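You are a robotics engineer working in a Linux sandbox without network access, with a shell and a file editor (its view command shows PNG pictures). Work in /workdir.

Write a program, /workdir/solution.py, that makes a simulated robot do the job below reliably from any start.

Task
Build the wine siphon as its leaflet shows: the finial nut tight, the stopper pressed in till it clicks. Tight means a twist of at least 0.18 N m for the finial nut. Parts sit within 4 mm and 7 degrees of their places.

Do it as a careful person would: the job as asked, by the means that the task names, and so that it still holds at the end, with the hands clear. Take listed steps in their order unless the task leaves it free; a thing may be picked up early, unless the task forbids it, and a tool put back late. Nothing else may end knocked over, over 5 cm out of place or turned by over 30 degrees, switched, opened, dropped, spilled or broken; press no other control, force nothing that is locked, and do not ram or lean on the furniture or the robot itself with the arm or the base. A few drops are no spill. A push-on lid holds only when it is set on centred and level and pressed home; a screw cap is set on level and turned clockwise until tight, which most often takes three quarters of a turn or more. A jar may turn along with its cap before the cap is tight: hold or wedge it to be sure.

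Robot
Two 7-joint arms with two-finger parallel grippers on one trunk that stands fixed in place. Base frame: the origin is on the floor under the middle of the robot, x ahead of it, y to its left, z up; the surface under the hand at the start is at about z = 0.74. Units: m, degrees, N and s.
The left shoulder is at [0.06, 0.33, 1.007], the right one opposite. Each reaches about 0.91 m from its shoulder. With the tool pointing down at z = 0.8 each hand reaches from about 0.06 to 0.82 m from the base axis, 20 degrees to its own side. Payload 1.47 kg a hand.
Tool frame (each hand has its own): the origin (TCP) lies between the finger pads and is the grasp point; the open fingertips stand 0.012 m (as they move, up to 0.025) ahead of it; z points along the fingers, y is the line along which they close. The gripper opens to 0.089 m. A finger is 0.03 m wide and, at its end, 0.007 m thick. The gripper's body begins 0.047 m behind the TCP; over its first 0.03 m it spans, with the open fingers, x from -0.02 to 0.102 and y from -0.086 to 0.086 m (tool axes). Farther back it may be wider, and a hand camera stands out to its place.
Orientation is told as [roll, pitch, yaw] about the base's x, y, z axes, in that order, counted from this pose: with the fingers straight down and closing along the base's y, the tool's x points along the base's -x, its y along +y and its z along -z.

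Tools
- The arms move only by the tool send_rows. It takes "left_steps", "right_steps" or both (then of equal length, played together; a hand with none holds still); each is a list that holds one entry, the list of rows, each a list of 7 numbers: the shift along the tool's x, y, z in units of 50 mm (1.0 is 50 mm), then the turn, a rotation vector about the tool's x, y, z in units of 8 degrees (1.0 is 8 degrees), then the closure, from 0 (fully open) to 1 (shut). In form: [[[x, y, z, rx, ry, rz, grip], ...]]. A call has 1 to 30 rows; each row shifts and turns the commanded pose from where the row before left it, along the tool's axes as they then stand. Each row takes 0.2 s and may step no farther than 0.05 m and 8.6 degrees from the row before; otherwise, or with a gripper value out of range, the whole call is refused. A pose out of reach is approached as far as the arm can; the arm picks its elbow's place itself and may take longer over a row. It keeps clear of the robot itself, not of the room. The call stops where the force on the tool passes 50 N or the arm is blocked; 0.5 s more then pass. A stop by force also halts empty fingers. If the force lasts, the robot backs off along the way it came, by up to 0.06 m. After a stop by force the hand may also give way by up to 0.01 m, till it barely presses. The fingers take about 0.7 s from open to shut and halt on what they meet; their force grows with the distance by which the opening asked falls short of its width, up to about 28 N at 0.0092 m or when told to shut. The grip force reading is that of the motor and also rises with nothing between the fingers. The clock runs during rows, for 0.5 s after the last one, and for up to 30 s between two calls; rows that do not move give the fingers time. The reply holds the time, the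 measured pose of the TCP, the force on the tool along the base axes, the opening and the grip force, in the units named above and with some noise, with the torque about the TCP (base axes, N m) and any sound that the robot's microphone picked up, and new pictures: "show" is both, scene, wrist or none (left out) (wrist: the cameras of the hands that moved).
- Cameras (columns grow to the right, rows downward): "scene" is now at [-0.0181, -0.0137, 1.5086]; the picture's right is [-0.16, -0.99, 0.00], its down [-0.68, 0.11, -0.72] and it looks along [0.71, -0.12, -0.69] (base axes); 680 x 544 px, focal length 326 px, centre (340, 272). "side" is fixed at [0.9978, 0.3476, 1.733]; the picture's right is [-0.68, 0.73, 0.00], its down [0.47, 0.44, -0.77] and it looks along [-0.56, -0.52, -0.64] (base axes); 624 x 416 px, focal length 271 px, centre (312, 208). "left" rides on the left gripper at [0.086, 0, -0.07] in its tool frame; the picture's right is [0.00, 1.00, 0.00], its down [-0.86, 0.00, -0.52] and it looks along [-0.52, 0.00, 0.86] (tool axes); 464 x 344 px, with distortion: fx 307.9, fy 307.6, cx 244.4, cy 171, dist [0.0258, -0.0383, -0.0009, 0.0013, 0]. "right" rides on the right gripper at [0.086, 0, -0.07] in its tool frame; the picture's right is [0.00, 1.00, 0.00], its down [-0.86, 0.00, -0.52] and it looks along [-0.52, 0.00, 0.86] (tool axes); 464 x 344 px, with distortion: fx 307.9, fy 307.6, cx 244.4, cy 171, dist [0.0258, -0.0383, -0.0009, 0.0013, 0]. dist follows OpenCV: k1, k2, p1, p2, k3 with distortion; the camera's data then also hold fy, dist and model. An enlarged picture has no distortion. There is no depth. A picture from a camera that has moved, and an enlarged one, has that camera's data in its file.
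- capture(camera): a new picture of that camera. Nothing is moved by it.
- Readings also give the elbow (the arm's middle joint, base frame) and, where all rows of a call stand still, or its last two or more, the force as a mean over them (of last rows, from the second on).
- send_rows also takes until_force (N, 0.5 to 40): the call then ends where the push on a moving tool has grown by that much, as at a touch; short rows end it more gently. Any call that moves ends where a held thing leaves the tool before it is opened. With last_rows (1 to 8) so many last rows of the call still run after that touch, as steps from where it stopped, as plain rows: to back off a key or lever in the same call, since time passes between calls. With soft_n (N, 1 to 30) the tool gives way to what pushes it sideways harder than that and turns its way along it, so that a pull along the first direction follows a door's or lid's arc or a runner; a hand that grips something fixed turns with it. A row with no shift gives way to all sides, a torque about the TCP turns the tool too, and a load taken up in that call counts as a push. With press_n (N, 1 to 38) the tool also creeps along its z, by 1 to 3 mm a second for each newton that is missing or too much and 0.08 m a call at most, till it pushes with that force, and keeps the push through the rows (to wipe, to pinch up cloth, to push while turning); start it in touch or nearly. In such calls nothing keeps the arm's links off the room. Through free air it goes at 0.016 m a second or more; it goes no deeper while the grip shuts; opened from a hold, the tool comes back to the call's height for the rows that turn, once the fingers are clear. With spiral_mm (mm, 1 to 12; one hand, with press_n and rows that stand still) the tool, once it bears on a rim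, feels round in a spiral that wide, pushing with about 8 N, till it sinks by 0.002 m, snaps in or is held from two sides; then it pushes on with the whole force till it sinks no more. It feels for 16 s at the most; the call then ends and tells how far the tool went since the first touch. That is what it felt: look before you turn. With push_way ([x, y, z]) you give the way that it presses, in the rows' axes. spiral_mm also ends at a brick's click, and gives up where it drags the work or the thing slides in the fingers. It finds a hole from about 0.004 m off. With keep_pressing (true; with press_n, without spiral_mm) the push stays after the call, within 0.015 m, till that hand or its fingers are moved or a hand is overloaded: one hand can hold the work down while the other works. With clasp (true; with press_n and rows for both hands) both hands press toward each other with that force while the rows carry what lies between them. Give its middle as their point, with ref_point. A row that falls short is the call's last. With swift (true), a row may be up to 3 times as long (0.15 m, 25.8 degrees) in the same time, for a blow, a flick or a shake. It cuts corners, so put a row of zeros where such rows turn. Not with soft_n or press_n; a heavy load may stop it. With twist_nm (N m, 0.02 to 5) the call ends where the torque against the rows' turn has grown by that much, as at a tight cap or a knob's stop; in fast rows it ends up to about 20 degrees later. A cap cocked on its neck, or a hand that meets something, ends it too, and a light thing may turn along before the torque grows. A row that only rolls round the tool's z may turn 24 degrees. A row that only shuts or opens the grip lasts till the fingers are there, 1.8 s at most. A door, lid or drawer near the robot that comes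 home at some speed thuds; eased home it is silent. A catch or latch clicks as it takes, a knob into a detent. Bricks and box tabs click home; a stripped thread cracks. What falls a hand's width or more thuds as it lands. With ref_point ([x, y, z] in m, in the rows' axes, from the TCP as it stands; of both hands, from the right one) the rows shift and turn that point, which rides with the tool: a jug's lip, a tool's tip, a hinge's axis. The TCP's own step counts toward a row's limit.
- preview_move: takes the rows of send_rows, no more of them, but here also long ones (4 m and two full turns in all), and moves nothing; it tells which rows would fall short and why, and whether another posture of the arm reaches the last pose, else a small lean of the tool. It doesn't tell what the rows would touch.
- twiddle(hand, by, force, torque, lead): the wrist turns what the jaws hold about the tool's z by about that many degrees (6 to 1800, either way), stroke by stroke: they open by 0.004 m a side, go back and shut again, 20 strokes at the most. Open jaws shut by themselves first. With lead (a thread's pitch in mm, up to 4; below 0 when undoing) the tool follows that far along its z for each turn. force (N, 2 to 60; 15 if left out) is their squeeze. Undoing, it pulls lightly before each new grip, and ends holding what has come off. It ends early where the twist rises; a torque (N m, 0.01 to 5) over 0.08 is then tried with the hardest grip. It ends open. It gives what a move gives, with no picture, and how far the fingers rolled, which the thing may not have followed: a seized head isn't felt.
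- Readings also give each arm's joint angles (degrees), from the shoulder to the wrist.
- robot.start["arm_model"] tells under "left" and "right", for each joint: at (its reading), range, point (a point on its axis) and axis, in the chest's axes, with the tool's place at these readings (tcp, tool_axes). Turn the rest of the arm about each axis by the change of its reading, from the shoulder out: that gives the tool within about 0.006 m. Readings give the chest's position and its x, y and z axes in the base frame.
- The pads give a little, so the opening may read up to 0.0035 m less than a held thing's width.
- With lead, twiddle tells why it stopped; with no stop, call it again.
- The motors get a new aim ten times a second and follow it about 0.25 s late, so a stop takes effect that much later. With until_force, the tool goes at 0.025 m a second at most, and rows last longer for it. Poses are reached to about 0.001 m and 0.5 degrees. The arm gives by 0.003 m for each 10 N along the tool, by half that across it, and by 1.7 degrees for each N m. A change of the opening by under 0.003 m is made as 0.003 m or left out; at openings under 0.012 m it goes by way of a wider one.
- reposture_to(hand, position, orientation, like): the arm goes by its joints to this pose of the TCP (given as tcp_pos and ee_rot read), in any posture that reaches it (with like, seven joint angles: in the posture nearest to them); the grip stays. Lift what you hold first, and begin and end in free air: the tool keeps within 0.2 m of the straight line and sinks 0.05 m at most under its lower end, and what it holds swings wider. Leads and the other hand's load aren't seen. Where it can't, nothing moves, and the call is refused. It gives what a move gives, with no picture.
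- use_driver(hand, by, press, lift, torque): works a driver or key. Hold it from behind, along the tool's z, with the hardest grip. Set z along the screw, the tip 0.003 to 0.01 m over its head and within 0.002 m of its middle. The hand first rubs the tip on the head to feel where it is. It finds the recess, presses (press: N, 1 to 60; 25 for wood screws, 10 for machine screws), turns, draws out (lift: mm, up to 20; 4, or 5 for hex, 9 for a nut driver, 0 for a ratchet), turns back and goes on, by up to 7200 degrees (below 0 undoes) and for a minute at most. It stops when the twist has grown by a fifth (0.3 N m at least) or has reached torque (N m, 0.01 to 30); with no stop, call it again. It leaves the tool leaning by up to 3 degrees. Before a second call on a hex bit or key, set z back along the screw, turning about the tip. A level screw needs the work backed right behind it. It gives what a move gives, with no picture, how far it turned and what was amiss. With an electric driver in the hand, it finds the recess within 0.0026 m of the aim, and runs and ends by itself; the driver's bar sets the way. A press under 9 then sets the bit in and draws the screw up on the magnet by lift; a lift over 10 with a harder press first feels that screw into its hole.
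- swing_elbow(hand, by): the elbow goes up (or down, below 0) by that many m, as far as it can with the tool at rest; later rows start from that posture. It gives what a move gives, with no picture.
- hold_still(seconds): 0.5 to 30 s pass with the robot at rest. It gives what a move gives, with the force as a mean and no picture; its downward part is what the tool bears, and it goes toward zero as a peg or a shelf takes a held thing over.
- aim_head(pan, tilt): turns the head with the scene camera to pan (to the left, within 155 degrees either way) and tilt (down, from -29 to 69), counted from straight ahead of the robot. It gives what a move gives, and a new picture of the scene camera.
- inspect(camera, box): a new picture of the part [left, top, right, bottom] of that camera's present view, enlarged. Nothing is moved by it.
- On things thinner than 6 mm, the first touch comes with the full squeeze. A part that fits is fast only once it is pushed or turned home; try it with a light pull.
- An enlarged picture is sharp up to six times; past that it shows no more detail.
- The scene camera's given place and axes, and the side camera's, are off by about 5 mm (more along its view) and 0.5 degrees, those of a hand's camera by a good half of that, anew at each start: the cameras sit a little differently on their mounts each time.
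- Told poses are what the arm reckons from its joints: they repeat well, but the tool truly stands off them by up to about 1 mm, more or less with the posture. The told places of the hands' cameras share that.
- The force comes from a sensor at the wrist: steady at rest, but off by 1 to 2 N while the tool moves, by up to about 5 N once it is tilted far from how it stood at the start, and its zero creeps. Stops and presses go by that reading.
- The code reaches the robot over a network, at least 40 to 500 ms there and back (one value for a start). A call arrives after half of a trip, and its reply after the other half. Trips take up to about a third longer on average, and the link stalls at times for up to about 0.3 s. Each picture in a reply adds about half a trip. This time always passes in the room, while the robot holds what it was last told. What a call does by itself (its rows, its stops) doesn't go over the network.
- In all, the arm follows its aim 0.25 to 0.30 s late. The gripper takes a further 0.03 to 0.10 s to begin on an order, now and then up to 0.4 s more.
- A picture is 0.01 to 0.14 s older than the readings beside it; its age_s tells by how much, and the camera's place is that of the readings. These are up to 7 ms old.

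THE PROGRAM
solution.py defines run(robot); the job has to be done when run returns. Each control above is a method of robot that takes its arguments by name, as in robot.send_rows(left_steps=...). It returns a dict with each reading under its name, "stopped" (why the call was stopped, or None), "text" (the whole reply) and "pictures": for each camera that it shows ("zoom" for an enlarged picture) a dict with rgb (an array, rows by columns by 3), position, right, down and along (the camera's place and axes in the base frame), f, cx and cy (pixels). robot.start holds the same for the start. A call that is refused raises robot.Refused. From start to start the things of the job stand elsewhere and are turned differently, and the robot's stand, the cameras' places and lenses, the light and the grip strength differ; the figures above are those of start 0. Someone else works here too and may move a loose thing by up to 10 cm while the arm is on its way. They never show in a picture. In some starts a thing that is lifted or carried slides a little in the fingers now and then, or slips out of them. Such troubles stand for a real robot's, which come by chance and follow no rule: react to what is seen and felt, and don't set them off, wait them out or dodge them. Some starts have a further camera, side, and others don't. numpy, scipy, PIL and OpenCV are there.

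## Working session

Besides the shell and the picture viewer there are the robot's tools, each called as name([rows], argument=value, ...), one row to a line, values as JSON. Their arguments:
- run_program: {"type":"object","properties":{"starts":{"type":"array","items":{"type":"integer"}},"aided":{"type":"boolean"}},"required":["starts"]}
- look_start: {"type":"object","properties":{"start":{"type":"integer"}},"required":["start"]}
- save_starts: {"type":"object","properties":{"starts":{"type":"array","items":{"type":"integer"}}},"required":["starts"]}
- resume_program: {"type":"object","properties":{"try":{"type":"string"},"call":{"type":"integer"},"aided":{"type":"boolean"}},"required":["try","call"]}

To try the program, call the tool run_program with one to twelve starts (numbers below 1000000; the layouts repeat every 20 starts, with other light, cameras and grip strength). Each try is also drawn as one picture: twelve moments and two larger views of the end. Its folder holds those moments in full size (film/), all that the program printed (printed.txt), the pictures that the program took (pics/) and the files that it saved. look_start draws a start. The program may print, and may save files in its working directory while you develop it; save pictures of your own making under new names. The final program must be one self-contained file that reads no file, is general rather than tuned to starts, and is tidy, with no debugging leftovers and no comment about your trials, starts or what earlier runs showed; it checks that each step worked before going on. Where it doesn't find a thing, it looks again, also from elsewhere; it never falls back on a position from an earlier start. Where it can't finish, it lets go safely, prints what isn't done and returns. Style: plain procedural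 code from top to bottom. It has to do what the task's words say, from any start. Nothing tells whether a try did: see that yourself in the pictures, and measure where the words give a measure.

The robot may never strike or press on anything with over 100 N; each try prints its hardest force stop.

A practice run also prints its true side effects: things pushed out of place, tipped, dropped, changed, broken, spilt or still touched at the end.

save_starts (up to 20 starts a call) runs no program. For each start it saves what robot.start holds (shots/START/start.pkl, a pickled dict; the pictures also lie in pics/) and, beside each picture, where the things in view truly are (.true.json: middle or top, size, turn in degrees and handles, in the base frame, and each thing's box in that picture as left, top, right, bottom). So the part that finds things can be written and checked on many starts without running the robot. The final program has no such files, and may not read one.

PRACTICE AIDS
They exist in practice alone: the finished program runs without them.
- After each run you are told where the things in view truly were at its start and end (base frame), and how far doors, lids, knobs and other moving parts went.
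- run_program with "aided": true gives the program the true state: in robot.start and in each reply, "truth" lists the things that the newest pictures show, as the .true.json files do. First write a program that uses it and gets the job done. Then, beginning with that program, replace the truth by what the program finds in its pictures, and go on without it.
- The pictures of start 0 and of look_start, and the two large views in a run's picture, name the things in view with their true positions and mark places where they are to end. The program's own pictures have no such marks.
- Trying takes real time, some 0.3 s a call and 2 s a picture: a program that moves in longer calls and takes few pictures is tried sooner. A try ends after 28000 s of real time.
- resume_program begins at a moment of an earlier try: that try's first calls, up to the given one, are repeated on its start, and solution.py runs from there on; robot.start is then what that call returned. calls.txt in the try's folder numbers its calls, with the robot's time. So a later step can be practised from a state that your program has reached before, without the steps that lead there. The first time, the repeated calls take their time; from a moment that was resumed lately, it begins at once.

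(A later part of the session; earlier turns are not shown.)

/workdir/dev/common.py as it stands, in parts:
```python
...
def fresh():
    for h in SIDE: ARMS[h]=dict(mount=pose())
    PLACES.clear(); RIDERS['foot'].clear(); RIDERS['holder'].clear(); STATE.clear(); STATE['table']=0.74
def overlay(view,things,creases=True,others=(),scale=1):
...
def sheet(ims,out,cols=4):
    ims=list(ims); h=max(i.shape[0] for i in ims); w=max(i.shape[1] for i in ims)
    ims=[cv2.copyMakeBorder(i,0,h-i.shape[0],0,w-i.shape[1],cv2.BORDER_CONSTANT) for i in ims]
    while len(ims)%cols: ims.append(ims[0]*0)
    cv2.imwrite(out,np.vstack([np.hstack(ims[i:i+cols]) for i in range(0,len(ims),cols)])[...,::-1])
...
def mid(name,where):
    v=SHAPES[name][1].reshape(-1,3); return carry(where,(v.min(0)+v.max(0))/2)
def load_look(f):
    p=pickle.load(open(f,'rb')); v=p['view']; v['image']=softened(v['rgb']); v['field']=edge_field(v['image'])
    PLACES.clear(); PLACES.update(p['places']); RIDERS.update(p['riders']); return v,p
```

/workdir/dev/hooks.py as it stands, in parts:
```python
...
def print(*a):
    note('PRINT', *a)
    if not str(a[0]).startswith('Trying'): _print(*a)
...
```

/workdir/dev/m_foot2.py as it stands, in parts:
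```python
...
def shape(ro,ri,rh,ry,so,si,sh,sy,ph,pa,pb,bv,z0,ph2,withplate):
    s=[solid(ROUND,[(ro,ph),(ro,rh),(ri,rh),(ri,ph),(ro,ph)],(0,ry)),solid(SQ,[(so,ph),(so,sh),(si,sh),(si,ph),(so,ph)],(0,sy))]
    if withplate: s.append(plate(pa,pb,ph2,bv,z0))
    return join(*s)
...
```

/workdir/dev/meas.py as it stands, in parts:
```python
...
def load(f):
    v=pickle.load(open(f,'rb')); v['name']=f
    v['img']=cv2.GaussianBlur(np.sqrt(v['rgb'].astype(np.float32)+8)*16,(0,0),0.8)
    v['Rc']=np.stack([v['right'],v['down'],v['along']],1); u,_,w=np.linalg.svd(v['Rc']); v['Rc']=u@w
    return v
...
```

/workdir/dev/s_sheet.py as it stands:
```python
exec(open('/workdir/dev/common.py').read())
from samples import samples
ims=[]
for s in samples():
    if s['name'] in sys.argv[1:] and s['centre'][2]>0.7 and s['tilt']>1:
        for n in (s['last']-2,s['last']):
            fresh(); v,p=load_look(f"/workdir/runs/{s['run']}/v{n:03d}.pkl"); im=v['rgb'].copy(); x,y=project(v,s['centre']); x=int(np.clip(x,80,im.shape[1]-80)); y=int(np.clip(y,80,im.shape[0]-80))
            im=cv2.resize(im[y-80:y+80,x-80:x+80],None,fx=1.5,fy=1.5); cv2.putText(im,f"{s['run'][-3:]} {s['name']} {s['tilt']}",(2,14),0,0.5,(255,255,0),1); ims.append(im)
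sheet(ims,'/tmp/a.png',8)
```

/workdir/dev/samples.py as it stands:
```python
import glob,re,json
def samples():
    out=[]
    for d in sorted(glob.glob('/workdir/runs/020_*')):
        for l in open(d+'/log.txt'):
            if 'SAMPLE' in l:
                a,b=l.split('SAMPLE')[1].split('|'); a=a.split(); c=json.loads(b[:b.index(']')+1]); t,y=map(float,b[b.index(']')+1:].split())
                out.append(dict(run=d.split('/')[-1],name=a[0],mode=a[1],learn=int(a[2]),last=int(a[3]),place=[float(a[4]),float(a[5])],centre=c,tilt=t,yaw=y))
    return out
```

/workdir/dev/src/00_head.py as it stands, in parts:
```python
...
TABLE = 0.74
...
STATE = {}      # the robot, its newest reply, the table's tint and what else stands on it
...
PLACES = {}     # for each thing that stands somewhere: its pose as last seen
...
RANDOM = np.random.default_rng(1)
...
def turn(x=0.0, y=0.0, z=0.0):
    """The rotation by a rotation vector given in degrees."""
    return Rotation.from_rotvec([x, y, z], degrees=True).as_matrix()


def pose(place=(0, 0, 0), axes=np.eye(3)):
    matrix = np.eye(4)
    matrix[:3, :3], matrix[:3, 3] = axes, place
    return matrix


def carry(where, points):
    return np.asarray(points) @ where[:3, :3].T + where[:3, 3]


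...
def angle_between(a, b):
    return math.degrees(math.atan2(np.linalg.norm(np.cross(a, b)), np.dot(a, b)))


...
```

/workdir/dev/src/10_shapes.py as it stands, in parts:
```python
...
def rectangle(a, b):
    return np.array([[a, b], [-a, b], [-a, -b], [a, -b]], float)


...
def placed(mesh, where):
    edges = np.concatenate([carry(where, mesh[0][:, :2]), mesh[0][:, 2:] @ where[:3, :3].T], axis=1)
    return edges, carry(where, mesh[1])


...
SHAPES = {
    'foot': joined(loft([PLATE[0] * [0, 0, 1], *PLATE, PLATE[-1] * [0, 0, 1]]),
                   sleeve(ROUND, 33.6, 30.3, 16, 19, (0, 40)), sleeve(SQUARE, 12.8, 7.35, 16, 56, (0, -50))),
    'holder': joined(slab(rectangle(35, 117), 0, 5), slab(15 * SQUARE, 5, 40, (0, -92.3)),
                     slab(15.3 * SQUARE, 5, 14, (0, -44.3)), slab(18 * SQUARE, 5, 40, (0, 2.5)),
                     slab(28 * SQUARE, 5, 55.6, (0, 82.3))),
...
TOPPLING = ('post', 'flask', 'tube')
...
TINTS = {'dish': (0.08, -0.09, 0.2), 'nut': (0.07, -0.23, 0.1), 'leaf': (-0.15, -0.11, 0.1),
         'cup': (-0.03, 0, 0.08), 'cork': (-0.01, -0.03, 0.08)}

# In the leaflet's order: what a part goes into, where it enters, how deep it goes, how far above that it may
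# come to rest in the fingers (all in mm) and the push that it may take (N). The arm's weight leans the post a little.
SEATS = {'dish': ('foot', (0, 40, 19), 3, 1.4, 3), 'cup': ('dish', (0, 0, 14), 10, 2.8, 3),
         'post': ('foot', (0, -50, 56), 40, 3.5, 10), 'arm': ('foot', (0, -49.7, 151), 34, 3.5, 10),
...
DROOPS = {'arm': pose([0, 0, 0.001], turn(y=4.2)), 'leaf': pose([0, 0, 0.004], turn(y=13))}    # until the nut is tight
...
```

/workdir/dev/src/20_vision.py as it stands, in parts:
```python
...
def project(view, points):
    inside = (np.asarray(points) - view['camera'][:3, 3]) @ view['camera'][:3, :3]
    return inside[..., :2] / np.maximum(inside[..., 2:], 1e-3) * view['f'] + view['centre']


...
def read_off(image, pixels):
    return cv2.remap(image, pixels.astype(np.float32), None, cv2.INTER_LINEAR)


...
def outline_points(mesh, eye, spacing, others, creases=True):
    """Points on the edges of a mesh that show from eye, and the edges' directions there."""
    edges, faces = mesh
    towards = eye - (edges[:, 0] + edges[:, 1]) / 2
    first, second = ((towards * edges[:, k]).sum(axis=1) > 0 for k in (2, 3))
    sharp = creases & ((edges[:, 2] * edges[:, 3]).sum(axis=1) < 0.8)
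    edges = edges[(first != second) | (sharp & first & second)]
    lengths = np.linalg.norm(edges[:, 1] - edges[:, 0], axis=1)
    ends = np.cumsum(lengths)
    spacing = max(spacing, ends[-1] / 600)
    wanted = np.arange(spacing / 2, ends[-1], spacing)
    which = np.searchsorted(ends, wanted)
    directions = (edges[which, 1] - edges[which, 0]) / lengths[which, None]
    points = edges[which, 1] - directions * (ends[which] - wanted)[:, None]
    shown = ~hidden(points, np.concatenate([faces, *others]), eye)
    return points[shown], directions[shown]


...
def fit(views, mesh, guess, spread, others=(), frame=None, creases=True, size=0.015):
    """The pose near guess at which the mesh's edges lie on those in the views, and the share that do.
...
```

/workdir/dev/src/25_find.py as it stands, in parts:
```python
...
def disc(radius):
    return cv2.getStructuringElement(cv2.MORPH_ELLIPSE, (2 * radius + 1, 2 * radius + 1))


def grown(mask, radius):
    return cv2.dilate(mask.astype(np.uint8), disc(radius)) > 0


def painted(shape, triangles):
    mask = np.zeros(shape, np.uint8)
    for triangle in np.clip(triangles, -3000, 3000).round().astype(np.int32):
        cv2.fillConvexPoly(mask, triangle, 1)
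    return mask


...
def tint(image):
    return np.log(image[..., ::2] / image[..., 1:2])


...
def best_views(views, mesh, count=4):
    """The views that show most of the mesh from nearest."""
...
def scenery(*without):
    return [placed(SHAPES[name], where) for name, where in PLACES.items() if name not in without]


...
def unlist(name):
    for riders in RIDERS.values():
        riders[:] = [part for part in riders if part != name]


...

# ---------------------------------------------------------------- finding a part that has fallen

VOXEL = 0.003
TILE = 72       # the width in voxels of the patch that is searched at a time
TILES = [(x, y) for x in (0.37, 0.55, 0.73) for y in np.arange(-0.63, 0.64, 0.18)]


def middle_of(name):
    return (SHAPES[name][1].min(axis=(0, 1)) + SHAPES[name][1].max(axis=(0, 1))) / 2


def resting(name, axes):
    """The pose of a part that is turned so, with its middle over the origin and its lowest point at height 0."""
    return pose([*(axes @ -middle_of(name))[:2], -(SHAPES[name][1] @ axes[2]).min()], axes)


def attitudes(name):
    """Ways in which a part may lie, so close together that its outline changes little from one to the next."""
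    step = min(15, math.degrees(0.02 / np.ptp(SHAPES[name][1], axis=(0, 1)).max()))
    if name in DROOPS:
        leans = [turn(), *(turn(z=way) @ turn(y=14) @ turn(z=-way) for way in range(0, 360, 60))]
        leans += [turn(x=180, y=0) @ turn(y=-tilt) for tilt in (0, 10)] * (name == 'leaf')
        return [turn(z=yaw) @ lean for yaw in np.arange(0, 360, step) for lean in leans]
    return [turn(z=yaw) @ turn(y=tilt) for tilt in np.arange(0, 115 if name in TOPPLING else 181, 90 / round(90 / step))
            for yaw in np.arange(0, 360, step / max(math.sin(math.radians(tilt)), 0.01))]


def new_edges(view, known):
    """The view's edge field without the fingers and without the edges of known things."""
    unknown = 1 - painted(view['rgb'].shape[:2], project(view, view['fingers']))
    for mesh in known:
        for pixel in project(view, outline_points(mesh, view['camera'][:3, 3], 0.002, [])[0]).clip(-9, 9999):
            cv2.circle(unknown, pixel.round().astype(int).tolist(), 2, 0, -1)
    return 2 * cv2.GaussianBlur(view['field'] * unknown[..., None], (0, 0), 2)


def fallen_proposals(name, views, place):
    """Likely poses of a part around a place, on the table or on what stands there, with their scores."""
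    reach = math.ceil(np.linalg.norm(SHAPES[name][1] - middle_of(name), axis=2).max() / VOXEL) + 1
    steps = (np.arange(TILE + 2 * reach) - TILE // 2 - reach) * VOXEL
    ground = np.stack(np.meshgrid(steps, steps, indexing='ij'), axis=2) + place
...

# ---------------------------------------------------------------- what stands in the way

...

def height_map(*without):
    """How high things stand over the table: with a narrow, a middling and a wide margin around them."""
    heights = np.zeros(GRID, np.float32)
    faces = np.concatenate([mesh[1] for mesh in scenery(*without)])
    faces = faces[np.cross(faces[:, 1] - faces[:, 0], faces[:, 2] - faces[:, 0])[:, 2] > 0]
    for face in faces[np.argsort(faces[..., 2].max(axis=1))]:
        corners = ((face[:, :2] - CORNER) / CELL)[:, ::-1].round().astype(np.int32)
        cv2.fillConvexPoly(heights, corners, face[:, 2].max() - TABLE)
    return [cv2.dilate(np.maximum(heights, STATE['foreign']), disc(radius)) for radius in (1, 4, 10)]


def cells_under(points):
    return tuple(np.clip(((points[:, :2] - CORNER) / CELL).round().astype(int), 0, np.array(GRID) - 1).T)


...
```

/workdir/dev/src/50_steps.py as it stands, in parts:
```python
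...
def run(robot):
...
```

View /tmp/a.png

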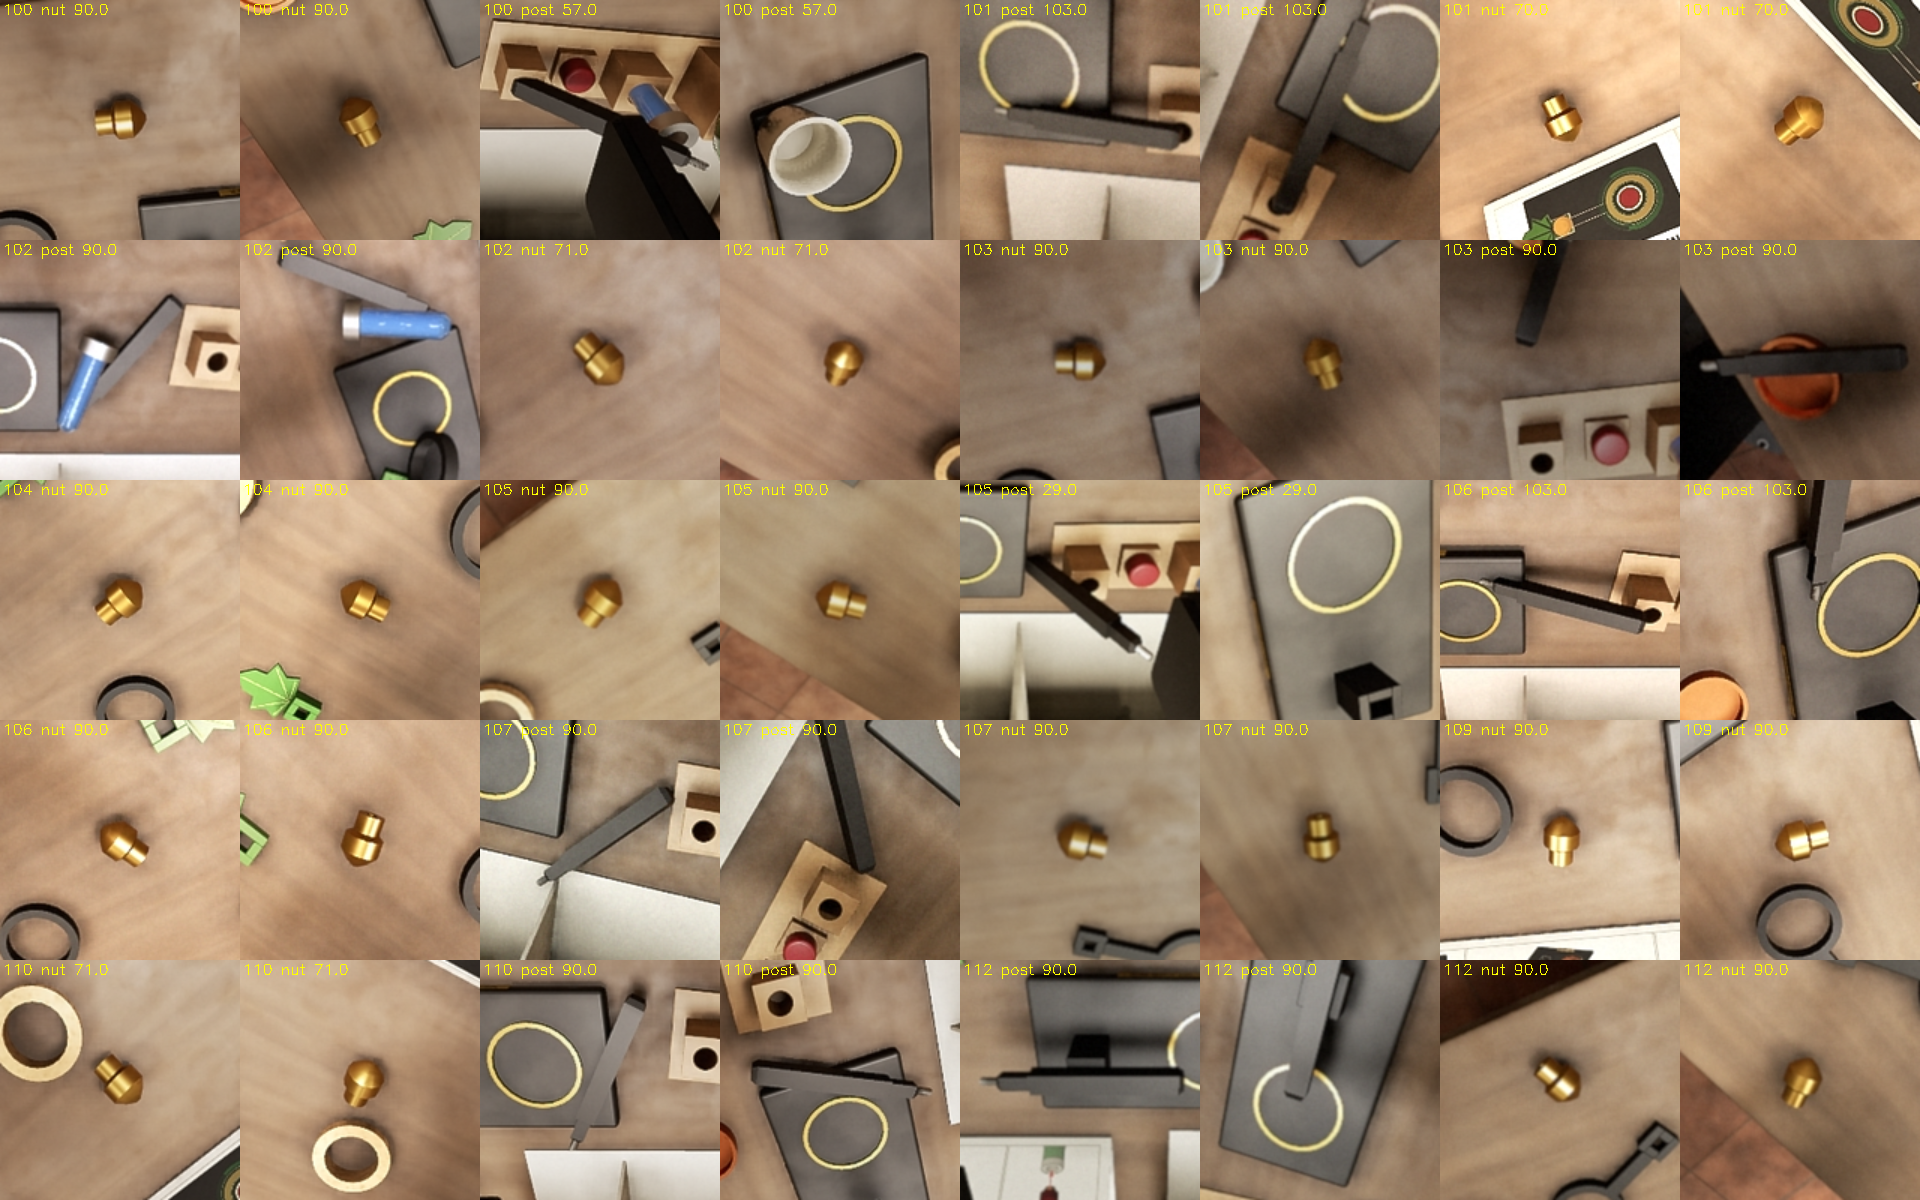

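```bash
cd /workdir/dev; python3 s_sheet.py cup flask tube stopper
```

```text
(no output)
```

View /tmp/a.png

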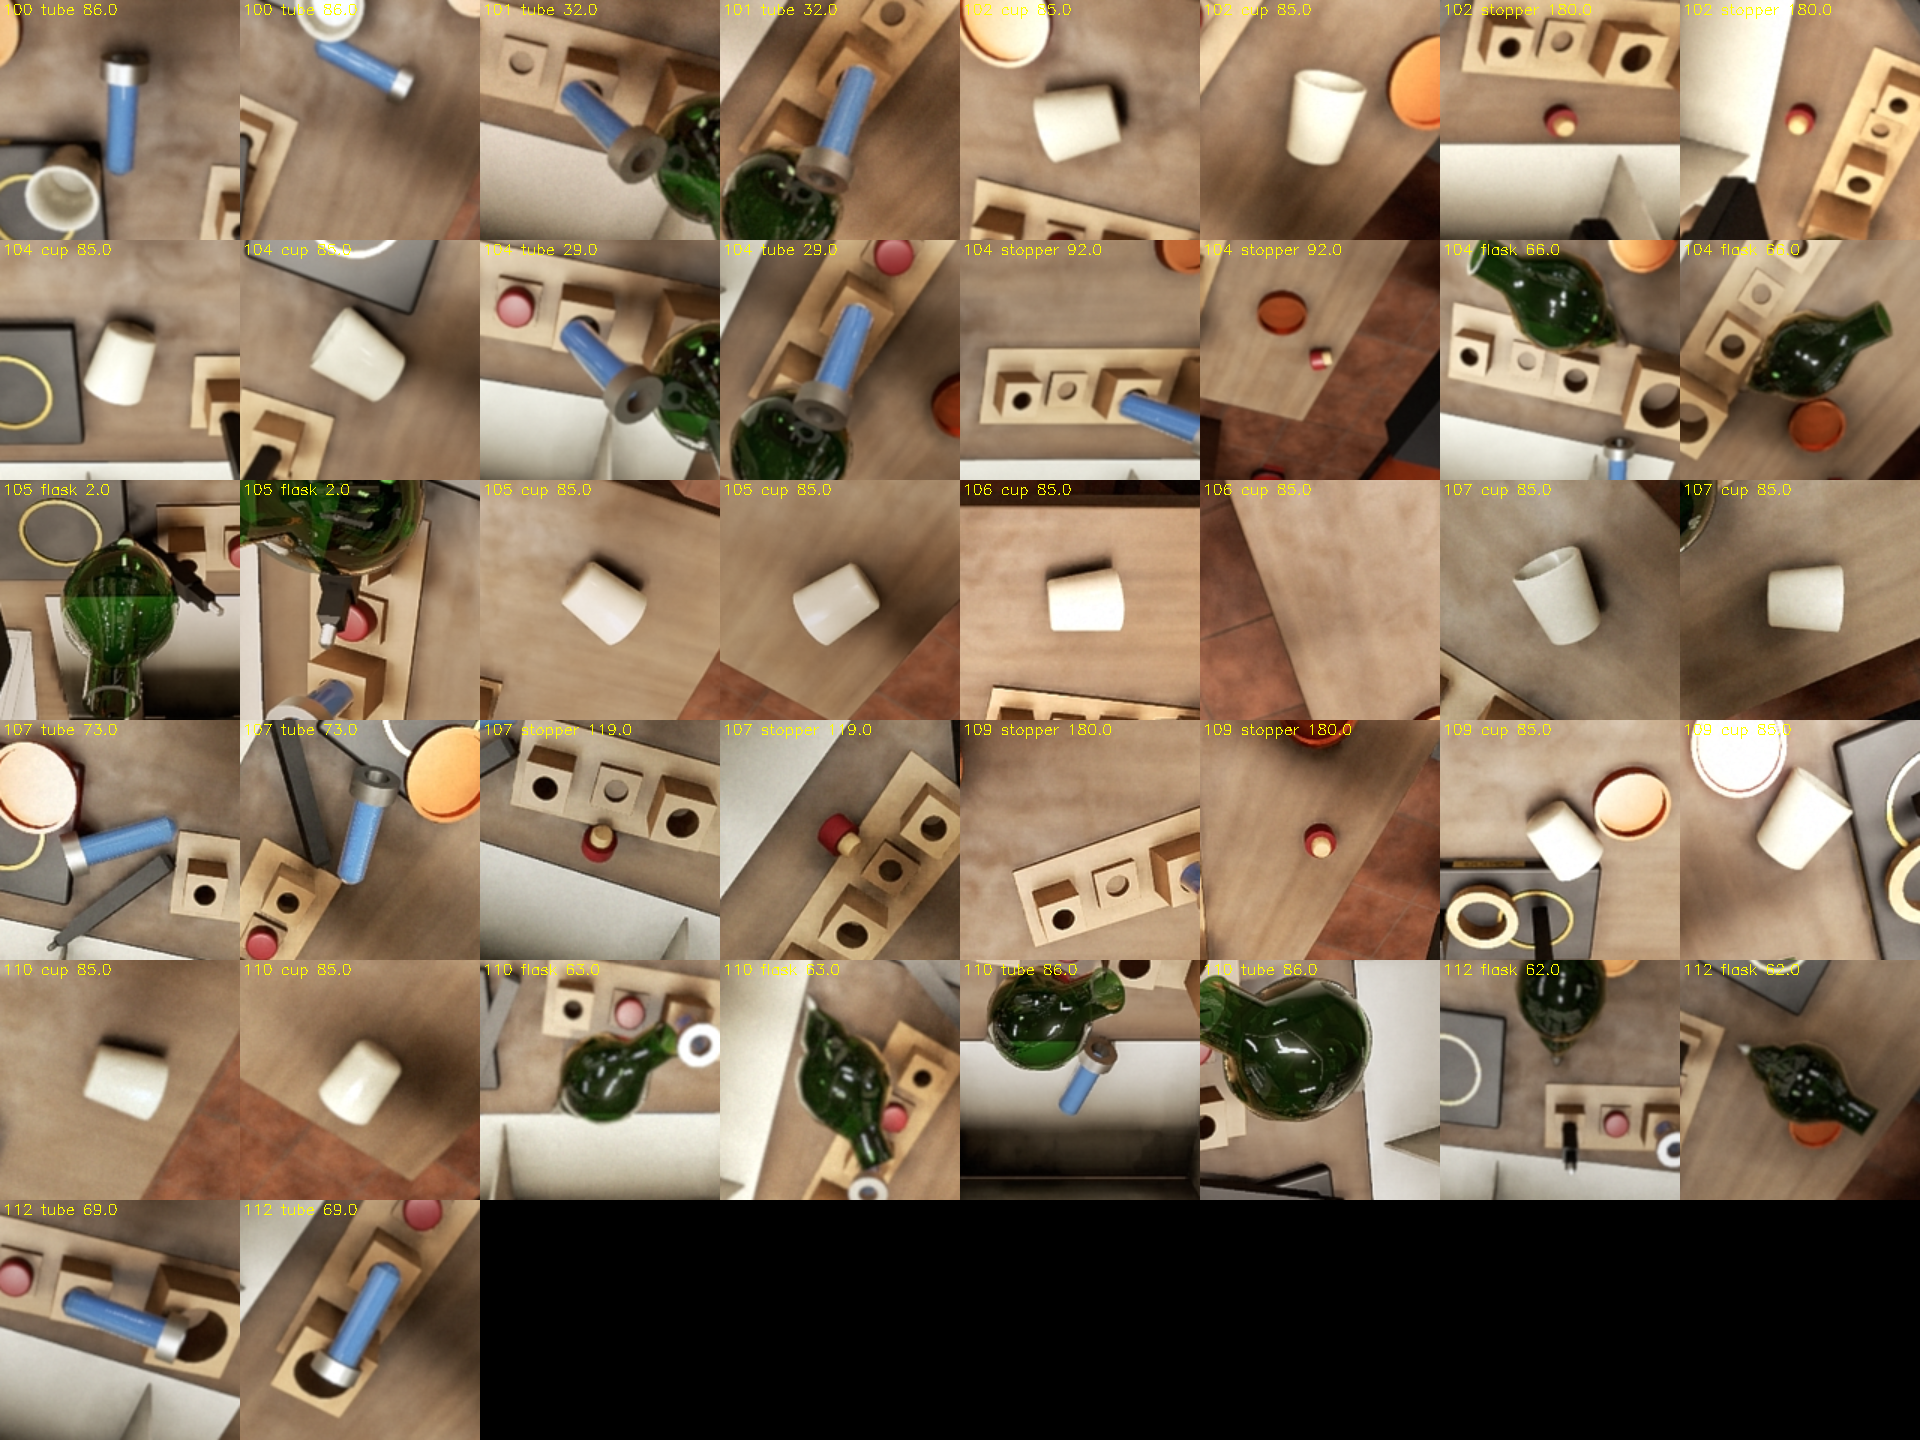

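```bash
cd /workdir/dev; cat > t_col2.py <<'E'
exec(open('/workdir/dev/common.py').read())
from samples import samples
import matplotlib; matplotlib.use('Agg'); import matplotlib.pyplot as plt
D={}
for s in samples():
    fresh(); P,STATE['foreign'],STATE['free'],STATE['wood']=pickle.load(open(f"/workdir/runs/{s['run']}/world2.pkl",'rb'))
    for n in (s['learn']-1,):
        v,p=load_look(f"/workdir/runs/{s['run']}/v{n:03d}.pkl"); name=s['name']; sh=v['rgb'].shape[:2]
        m=painted(sh,project(v,placed(SHAPES[name],PLACES[name])[1]))>painted(sh,project(v,v['fingers']))
        m=cv2.erode(m.astype(np.uint8),disc(2))>0
        t=tint(v['image'])-STATE['wood']; w=np.linalg.norm(t,axis=2)<0.05; L=np.log(v['image'].mean(2)); L=L-np.median(L[w])
        f=np.dstack([t,L]); D.setdefault(name,[]).append(f[m][::7]); D.setdefault('all',[]).append(f[::17,::17].reshape(-1,3))
for k,v in D.items():
    a=np.concatenate(v); print(k,np.percentile(a,[16,50,84],axis=0).T.round(2).tolist())
fig,ax=plt.subplots(4,6,figsize=(20,12))
for i,(k,v) in enumerate(D.items()):
    for j,(a,b) in enumerate(((0,1),(2,0))):
        x=ax.flat[2*i+j]; x.set_title(k); A=np.concatenate(D['all']); x.plot(A[::3,a],A[::3,b],',',color='0.7')
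        for u in v if k!='all' else (): x.plot(u[:400,a],u[:400,b],'.',ms=1.5)
plt.tight_layout(); plt.savefig('/tmp/a.png',dpi=80)
E
python3 t_col2.py
```

```text
Traceback (most recent call last):
  File "/workdir/dev/t_col2.py", line 3, in <module>
    import matplotlib; matplotlib.use('Agg'); import matplotlib.pyplot as plt
    ^^^^^^^^^^^^^^^^^
ModuleNotFoundError: No module named 'matplotlib'
```

```bash
cd /workdir/dev; python3 - <<'E'
s=open('t_col2.py').read()
s=s.replace("import matplotlib; matplotlib.use('Agg'); import matplotlib.pyplot as plt\n","")
s=s[:s.index('fig,ax')]+'''
ims=[]; A=np.concatenate(D['all'])
for k,v in D.items():
    if k=='all': continue
    for a,b,ra in ((0,1,0.6),(2,0,1.2)):
        im=np.full((300,300,3),255,np.uint8)
        def dots(u,c):
            x=np.clip(150+u[:,a]/ra*150,0,299).astype(int); y=np.clip(150-u[:,b]/0.6*150,0,299).astype(int); im[y,x]=c
        dots(A[::3],(190,190,190))
        for u in v: dots(u[RANDOM.integers(len(u),size=500)],RANDOM.integers(0,200,3))
        cv2.line(im,(150,0),(150,300),(0,0,0)); cv2.line(im,(0,150),(300,150),(0,0,0)); cv2.putText(im,k+(' r,b' if a==0 else ' L,r'),(3,15),0,0.6,(255,0,0),1); cv2.rectangle(im,(0,0),(299,299),(0,0,255)); ims.append(im)
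sheet(ims,'/tmp/a.png',6)
'''
open('t_col2.py','w').write(s)
E
python3 t_col2.py
```

```text
nut [[0.03, 0.12, 0.18], [-0.43, -0.34, -0.22], [-0.47, -0.29, -0.02]]
all [[-0.03, 0.01, 0.08], [-0.06, -0.01, 0.03], [-0.57, -0.06, 0.06]]
arm [[-0.06, -0.04, -0.0], [0.03, 0.06, 0.07], [-0.74, -0.25, -0.09]]
cup [[-0.05, -0.02, 0.02], [-0.08, -0.02, 0.03], [-0.39, -0.14, 0.11]]
dish [[0.03, 0.17, 0.41], [-0.25, -0.17, -0.06], [-0.67, -0.05, 0.13]]
post [[0.01, 0.08, 0.17], [-0.12, -0.06, 0.02], [-0.94, -0.69, -0.17]]
flask [[-0.19, -0.06, 0.03], [-0.33, -0.18, -0.05], [-0.82, -0.47, -0.17]]
cork [[-0.04, -0.0, 0.14], [-0.2, -0.09, -0.02], [-0.53, 0.08, 0.17]]
leaf [[-0.23, -0.18, -0.15], [-0.27, -0.17, -0.11], [-0.3, -0.06, 0.04]]
tube [[-0.06, 0.0, 0.06], [-0.08, 0.01, 0.09], [-0.32, -0.09, 0.13]]
stopper [[0.4, 0.57, 0.65], [-0.03, 0.06, 0.08], [-0.68, -0.58, -0.41]]
```

View /tmp/a.png

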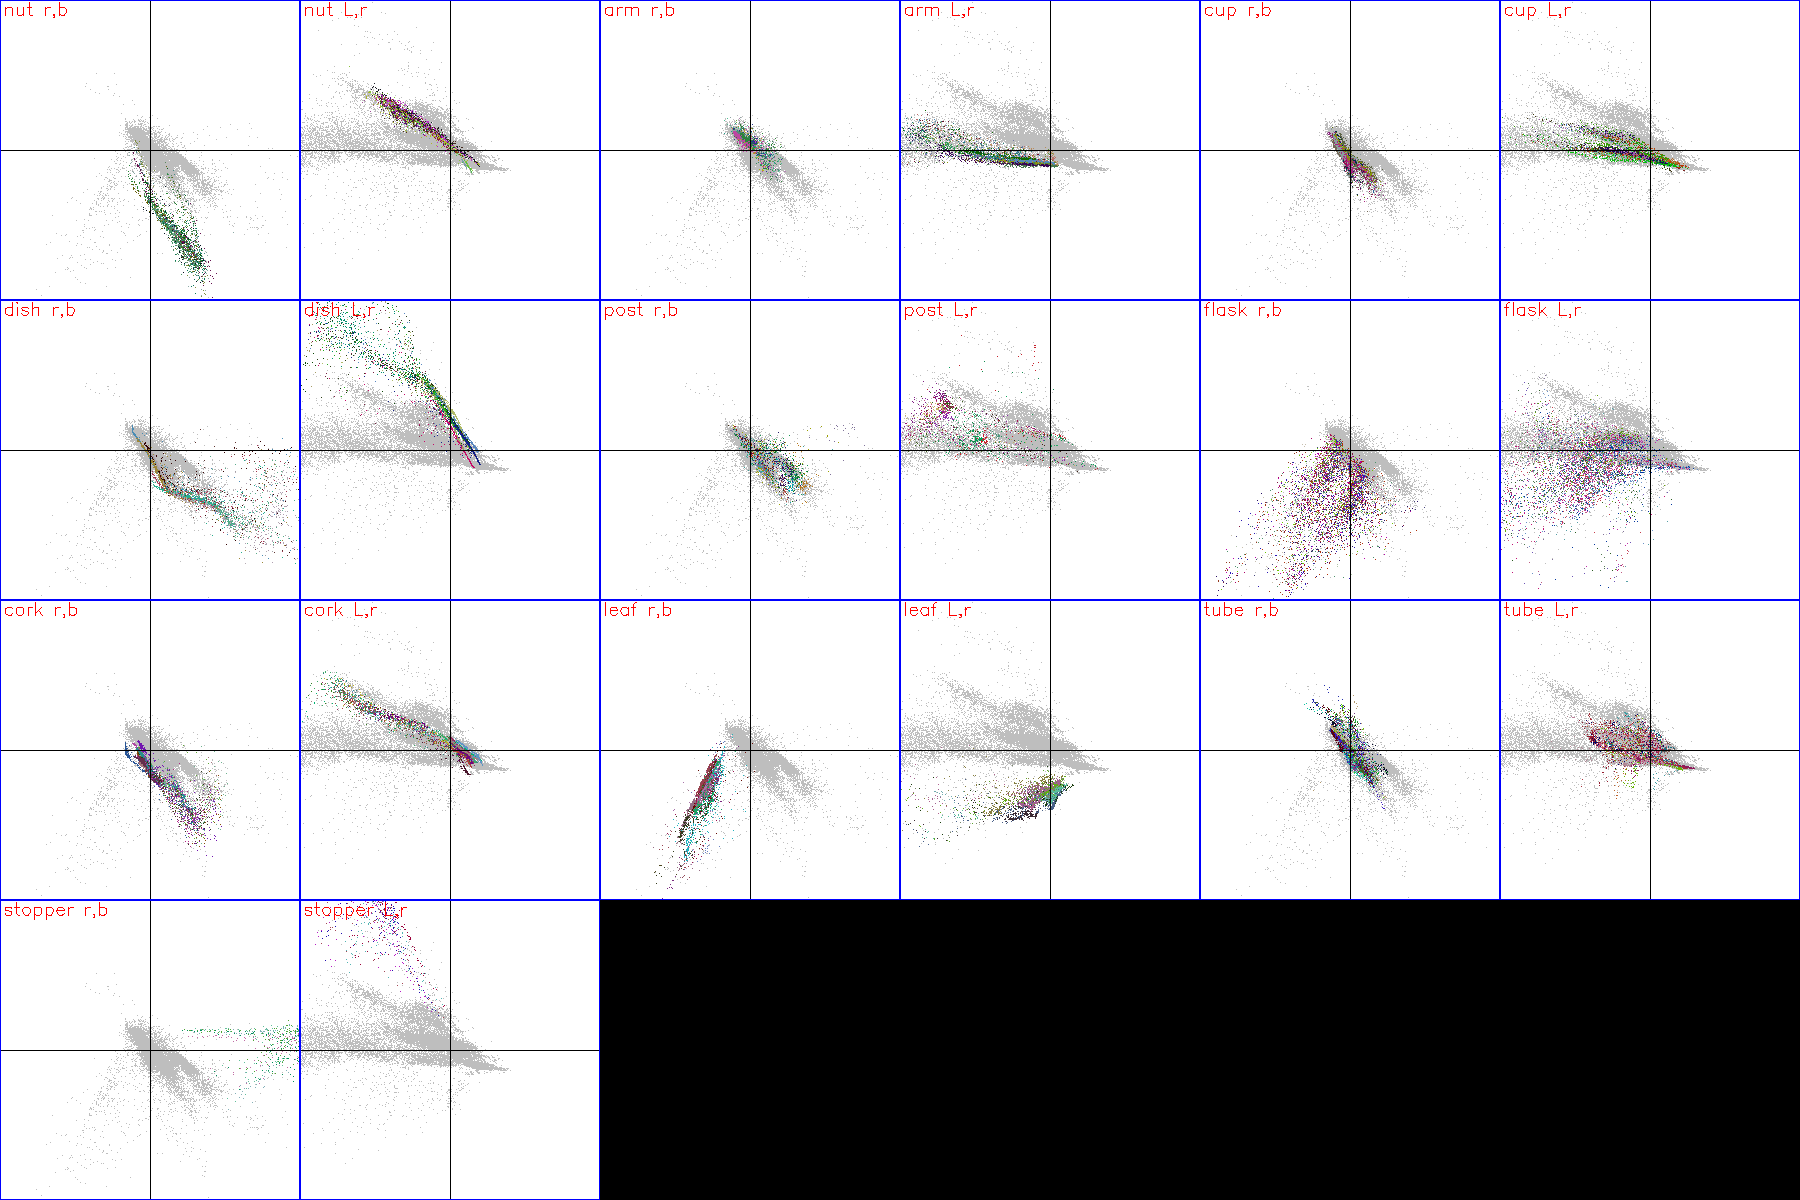

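```bash
cd /workdir/dev; python3 - <<'E'
import re
s=open('src/25_find.py').read()
a=s.index('# ---------------------------------------------------------------- finding a part that has fallen'); b=s.index('# ---------------------------------------------------------------- what stands in the way')
new='''# ---------------------------------------------------------------- finding a part that has fallen

VOXEL = 0.004
TILE = 64       # the width in voxels of the patch that is searched at a time


def middle_of(name):
    return (SHAPES[name][1].min(axis=(0, 1)) + SHAPES[name][1].max(axis=(0, 1))) / 2


def resting(name, axes):
    """The pose of a part that is turned so, with its middle over the origin and its lowest point at height 0."""
    return pose([*(axes @ -middle_of(name))[:2], -(SHAPES[name][1] @ axes[2]).min()], axes)


def attitudes(name):
    """Ways in which a part may lie, so close together that its outline changes little from one to the next."""
    step = min(15, math.degrees(0.022 / np.ptp(SHAPES[name][1], axis=(0, 1)).max()))
    if name in DROOPS:
        leans = [turn(), *(turn(z=way) @ turn(y=14) @ turn(z=-way) for way in range(0, 360, 60))]
        leans += [turn(x=180) @ turn(y=-tilt) for tilt in (0, 10)] * (name == 'leaf')
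        return [turn(z=yaw) @ lean for yaw in np.arange(0, 360, step) for lean in leans]
    return [turn(z=yaw) @ turn(y=tilt) for tilt in np.arange(0, 115 if name in TOPPLING else 181, 90 / round(90 / step))
            for yaw in np.arange(0, 360, step / max(math.sin(math.radians(tilt)), 0.01))]


def contrast_field(view, name):
    """For each pixel the way towards more of a part's colour, at length 1 on a clear edge of nothing known."""
    signal = np.log(view['image']) @ np.float32(COLOURS[name])
    field = np.dstack([cv2.Sobel(signal, cv2.CV_32F, *order, scale=1 / 8) for order in ((1, 0), (0, 1))])
    field /= (cv2.dilate(np.linalg.norm(field, axis=2), np.ones((5, 5))) + 0.08)[..., None]
    unknown = 1 - grown(painted(signal.shape, project(view, view['fingers'])), 2).astype(np.uint8)
    for mesh in scenery(name):
        for pixel in project(view, outline_points(mesh, view['camera'][:3, 3], 0.002, [])[0]).clip(-9, 9999):
            cv2.circle(unknown, pixel.round().astype(int).tolist(), 2, 0, -1)
    return field * unknown[..., None]


def silhouette(view, mesh, spacing):
    """Points on the silhouette of a mesh, and weights that read off the contrast towards its inside."""
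    points, directions = outline_points(mesh, view['camera'][:3, 3], spacing, [], creases=False)
    along = (project(view, points + 1e-4 * directions) - project(view, points)) @ [1, 1j]
    return points, (np.conj(1j * along) / (abs(along).sum() + 1e-9)).astype(np.complex64)


def complex_at(view, field, points):
    return read_off(field, project(view, points)).view(np.complex64)[..., 0]


def fallen_proposals(name, views, place):
    """Likely poses of a part around a place, on the table or on what stands there, with their scores."""
    reach = math.ceil(np.linalg.norm(SHAPES[name][1] - middle_of(name), axis=2).max() / VOXEL) + 1
    steps = (np.arange(TILE + 2 * reach) - TILE // 2 - reach) * VOXEL
    ground = np.stack(np.meshgrid(steps, steps, indexing='ij'), axis=2) + place
    spots = ground[reach:-reach, reach:-reach]
    support = cv2.dilate(known_heights(name), disc(reach))[cells_under(spots.reshape(-1, 2))].reshape(TILE, TILE)
    levels = np.arange(0, support.max() + 0.005, 2 * VOXEL)
    prior = -0.03 * (levels > 0)[:, None, None] - (levels[:, None, None] > support + 0.005)
    volumes = []
    for view in views:
        field = cv2.GaussianBlur(view['contrast'], (0, 0), 2.5) * 2.5 / len(views)
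        volume = np.stack([complex_at(view, field, np.dstack([ground, np.full(ground.shape[:2], height)]))
                           for height in TABLE + VOXEL * np.arange(2 * len(levels) + 2 * reach)])
        volumes.append(sliding_window_view(volume, (2 * len(levels), TILE, TILE))[..., ::2, :, :])
    found = []
    for axes in attitudes(name):
        where, score = pose([*place, TABLE]) @ resting(name, axes), prior
        mesh = placed(SHAPES[name], where)
        for view, volume in zip(views, volumes):
            points, weights = silhouette(view, mesh, reach * VOXEL / 6)
            x, y, z = (np.round((points - [*place, TABLE]) / VOXEL).astype(int) + [reach, reach, 0]).T
            score = score + np.tensordot(weights, volume[z, x, y], 1).real
        level, *cell = np.unravel_index(score.argmax(), score.shape)
        found.append((score.max(), pose([*(spots[tuple(cell)] - place), levels[level]]) @ where))
    return sorted(found, key=lambda proposal: -proposal[0])


def find_fallen(name, views, places, least, guesses=()):
    """Searches the views for a part near the places, however it lies, and records where it is."""
    views = [dict(view, contrast=contrast_field(view, name)) for view in views]
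    guesses, results = [(1, guess) for guess in guesses], []
    for place in places:
        near = best_views(views, placed(SHAPES[name], pose([*place, TABLE])), 3)
        guesses += fallen_proposals(name, near, place)[:10] if near else []
    others = [mesh[1] for mesh in scenery(name)]
    for score, where in sorted(guesses, key=lambda guess: -guess[0])[:20]:
        near = best_views(views, placed(SHAPES[name], where))
        for spread in ((3, 3, 4, 6, 6, 6), (1, 1, 2, 3, 3, 3)):
            where, share = fit(near, SHAPES[name], where, spread, others, pose(carry(where, middle_of(name))), size=0.007)
        contrast = 0
        for view in near:
            points, weights = silhouette(view, placed(SHAPES[name], where), 0.002)
            contrast += (complex_at(view, view['contrast'], points[None])[0] @ weights).real / len(near)
        results.append((share + contrast, where, share, contrast, score))
    merit, where = max(results, key=lambda result: result[0], default=(0, None))[:2]
    note('fallen', name, [(np.round(r[2:], 2).tolist(), carry(r[1], middle_of(name)).round(3).tolist(), round(angle_between(r[1][:3, 2], [0, 0, 1]))) for r in sorted(results, key=lambda r: -r[0])[:2]])
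    if merit > least:
        over = carry(where, SHAPES[name][1])[..., 2].min() - TABLE
        PLACES[name] = pose([0, 0, -over * (over < 0.003)]) @ where
        unlist(name)
    return merit > least


'''
s=s[:a]+new+s[b:]
s=s.replace('''def height_map(*without):
    """How high things stand over the table: with a narrow, a middling and a wide margin around them."""
    heights''','''def known_heights(*without):
    heights''').replace('''    return [cv2.dilate(np.maximum(heights, STATE['foreign']), disc(radius)) for radius in (1, 4, 10)]
''','''    return heights


def height_map(*without):
    """How high things stand over the table: with a narrow, a middling and a wide margin around them."""
    heights = np.maximum(known_heights(*without), STATE['foreign'])
    return [cv2.dilate(heights, disc(radius)) for radius in (1, 4, 10)]
''')
open('src/25_find.py','w').write(s)
s=open('src/20_vision.py').read()
s=s.replace('''    """Points on the edges of a mesh that show from eye, and the edges' directions there."""''','''    """Points on the edges of a mesh that show from eye, and the edges' directions, with the mesh on their right."""''')
s=s.replace('''    edges = edges[(first != second) | (sharp & first & second)]
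''','''    edges = np.where(first[:, None, None], edges[:, :2], edges[:, 1::-1])[(first != second) | (sharp & first & second)]
''')
open('src/20_vision.py','w').write(s)
s=open('src/10_shapes.py').read()
s=s.replace("""         'cup': (-0.03, 0, 0.08), 'cork': (-0.01, -0.03, 0.08)}
""","""         'cup': (-0.03, 0, 0.08), 'cork': (-0.01, -0.03, 0.08)}
# Weights for the logarithms of red, green and blue, whose sum is about 1 higher on a part than on wood.
COLOURS = {'dish': (3, 0, -3), 'cup': (-3, 4, 3), 'post': (-5, 0, 3), 'arm': (-5, 0, 3), 'leaf': (-5, 6, -1),
           'nut': (1, 3, -4), 'cork': (1, 4, -2), 'flask': (-3, 3, -1), 'tube': (-3, 0, 3), 'stopper': (2, -3, 1)}
""")
open('src/10_shapes.py','w').write(s)
E
cat > t_fall.py <<'E'
exec(open('/workdir/dev/common.py').read())
from samples import samples
cv2.setNumThreads(1)
LOG=[]
def note(*a): LOG.append(a)
def test(run,name,looks,place=None,guess=None):
    fresh(); P,STATE['foreign'],STATE['free'],STATE['wood']=pickle.load(open(f'/workdir/runs/{run}/world2.pkl','rb'))
    views=[]
    for n in looks: v,p=load_look(f'/workdir/runs/{run}/v{n:03d}.pkl'); views.append(v)
    t=p['truth'][name]; t0=time.time()
    place=np.array(t['centre'][:2])+[0.03,-0.04] if place is None else np.array(place)
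    find_fallen(name,views,[place],0.0,[P[name]]); e=(mid(name,PLACES[name])-t['centre'])*1000; tl=angle_between(PLACES[name][:3,2],[0,0,1])
    ok=np.linalg.norm(e)<3.5 and abs(tl-t['tilt'])<6
    print('ok ' if ok else 'BAD',run[-3:],name,'true tilt',t['tilt'],round(tl),'off',np.round((np.array(t['centre'][:2])-place)*1000),'err',e.round(1),round(time.time()-t0),'s',LOG[-1][2][0][0],LOG[-1][2][1][0],flush=True)
    ims=[overlay(v,[(SHAPES[name],PLACES[name])]) for v in views[:4]]
    os.makedirs('/tmp/fall',exist_ok=True); sheet(ims,f'/tmp/fall/{run[-3:]}_{name}.png',3)
if __name__=='__main__':
    part,of=int(sys.argv[1]),int(sys.argv[2]); S=[s for s in samples() if s['centre'][2]>0.7 and (not sys.argv[3:] or s['name'] in sys.argv[3:] or s['run'][-3:]+s['name'] in sys.argv[3:])]
    for s in S[part::of]: test(s['run'],s['name'],range(s['last']-2,s['last']+1),s['place'])
E
cat > fall.sh <<'E'
export OMP_NUM_THREADS=1 OPENBLAS_NUM_THREADS=1
python3 t_fall.py 0 2 "$@" > /tmp/f0.txt 2>&1 & python3 t_fall.py 1 2 "$@" > /tmp/f1.txt 2>&1; wait; cat /tmp/f0.txt /tmp/f1.txt | sort -k3,3 -k2,2
E
time bash fall.sh nut cup stopper
```

```text
ok  101 cup true tilt 0 1 off [ 1. -3.] err [-1.3  0.6  0.1] 7 s [0.58, 0.46, 1.0] [0.54, 0.42, 0.49]
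ok  102 cup true tilt 85 84 off [-17. -63.] err [ 0.4 -1.7  0.3] 8 s [0.71, 0.69, 0.63] [0.71, 0.69, 0.61]
ok  103 cup true tilt 0 2 off [2. 1.] err [1.4 0.1 0.3] 7 s [0.64, 0.47, 1.0] [0.59, 0.49, 0.44]
ok  104 cup true tilt 85 83 off [ 41. -15.] err [2.3 0.1 0.6] 8 s [0.73, 0.66, 0.7] [0.73, 0.66, 0.77]
ok  106 cup true tilt 85 86 off [-8. 59.] err [1.1 0.8 0.3] 7 s [0.74, 0.71, 0.35] [0.74, 0.71, 0.38]
ok  107 cup true tilt 85 85 off [-18. -40.] err [-0.5 -1.9  0.1] 8 s [0.78, 0.7, 0.49] [0.78, 0.69, 0.47]
ok  109 cup true tilt 85 85 off [63. 41.] err [0.5 0.4 0.2] 7 s [0.72, 0.57, 0.59] [0.71, 0.57, 0.56]
BAD 100 cup true tilt 0 27 off [ 5. -3.] err [ 9.1 -2.2  2.2] 8 s [0.53, 0.36, 0.43] [0.53, 0.37, 0.44]
BAD 105 cup true tilt 85 76 off [16. 42.] err [1.2 1.4 3.3] 6 s [0.63, 0.64, 0.72] [0.62, 0.63, 0.67]
BAD 110 cup true tilt 85 78 off [ 1. 61.] err [-0.9  2.4  2.5] 7 s [0.65, 0.68, 0.87] [0.65, 0.69, 0.75]
ok  100 nut true tilt 90 90 off [-1. -6.] err [-0.4  0.1 -0.7] 6 s [0.6, 0.65, 0.59] [0.6, 0.65, 0.6]
ok  101 nut true tilt 70 71 off [25. -3.] err [0.3 0.2 0.4] 3 s [0.6, 0.63, 0.57] [0.6, 0.62, 0.55]
ok  102 nut true tilt 71 70 off [-40.  28.] err [ 0.5 -0.6  0.5] 3 s [0.62, 0.55, 0.68] [0.62, 0.55, 0.67]
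ok  103 nut true tilt 90 91 off [ 0. -3.] err [ 0.6 -0.4 -0.6] 5 s [0.52, 0.59, 1.0] [0.51, 0.59, 0.72]
ok  104 nut true tilt 90 90 off [-3.  5.] err [ 0.5 -0.3 -0.8] 4 s [0.61, 0.63, 0.64] [0.6, 0.63, 1.0]
ok  105 nut true tilt 90 90 off [-5.  2.] err [-0.3  0.6 -0.7] 3 s [0.65, 0.57, 0.63] [0.65, 0.57, 1.0]
ok  106 nut true tilt 90 90 off [-6. 14.] err [ 1.1 -0.8 -0.7] 3 s [0.62, 0.61, 0.53] [0.62, 0.6, 0.51]
ok  107 nut true tilt 90 89 off [-3.  3.] err [ 0.3 -0.  -0.7] 3 s [0.61, 0.55, 1.0] [0.61, 0.55, 0.63]
ok  109 nut true tilt 90 91 off [  6. -24.] err [ 0.3  0.1 -0.6] 5 s [0.57, 0.59, 0.5] [0.57, 0.59, 0.5]
ok  110 nut true tilt 71 70 off [-9. 22.] err [ 0.5 -0.7  0.4] 3 s [0.64, 0.59, 0.61] [0.64, 0.59, 0.57]
ok  112 nut true tilt 90 91 off [-1. -6.] err [-0.1 -0.5 -0.6] 3 s [0.52, 0.58, 1.0] [0.52, 0.58, 0.58]
BAD 102 stopper true tilt 180 22 off [ 62. 152.] err [ -3.3 -11.3   7.2] 6 s [0.47, 0.16, 0.18] [0.39, 0.11, 0.16]
BAD 104 stopper true tilt 92 3 off [-183.  296.] err [ 183.6 -123.3   -0.2] 7 s [0.47, 0.03, 1.0] [0.23, 0.05, 0.1]
BAD 107 stopper true tilt 119 54 off [41.  9.] err [ 6.1 -0.  -3.1] 7 s [0.73, 0.42, 0.5] [0.73, 0.42, 0.52]
BAD 109 stopper true tilt 180 89 off [-141.   83.] err [0.4 0.5 1.1] 6 s [0.59, 0.31, 0.19] [0.66, 0.21, 0.18]
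real	1m13.310s
user	2m22.669s
sys	0m0.872s
```

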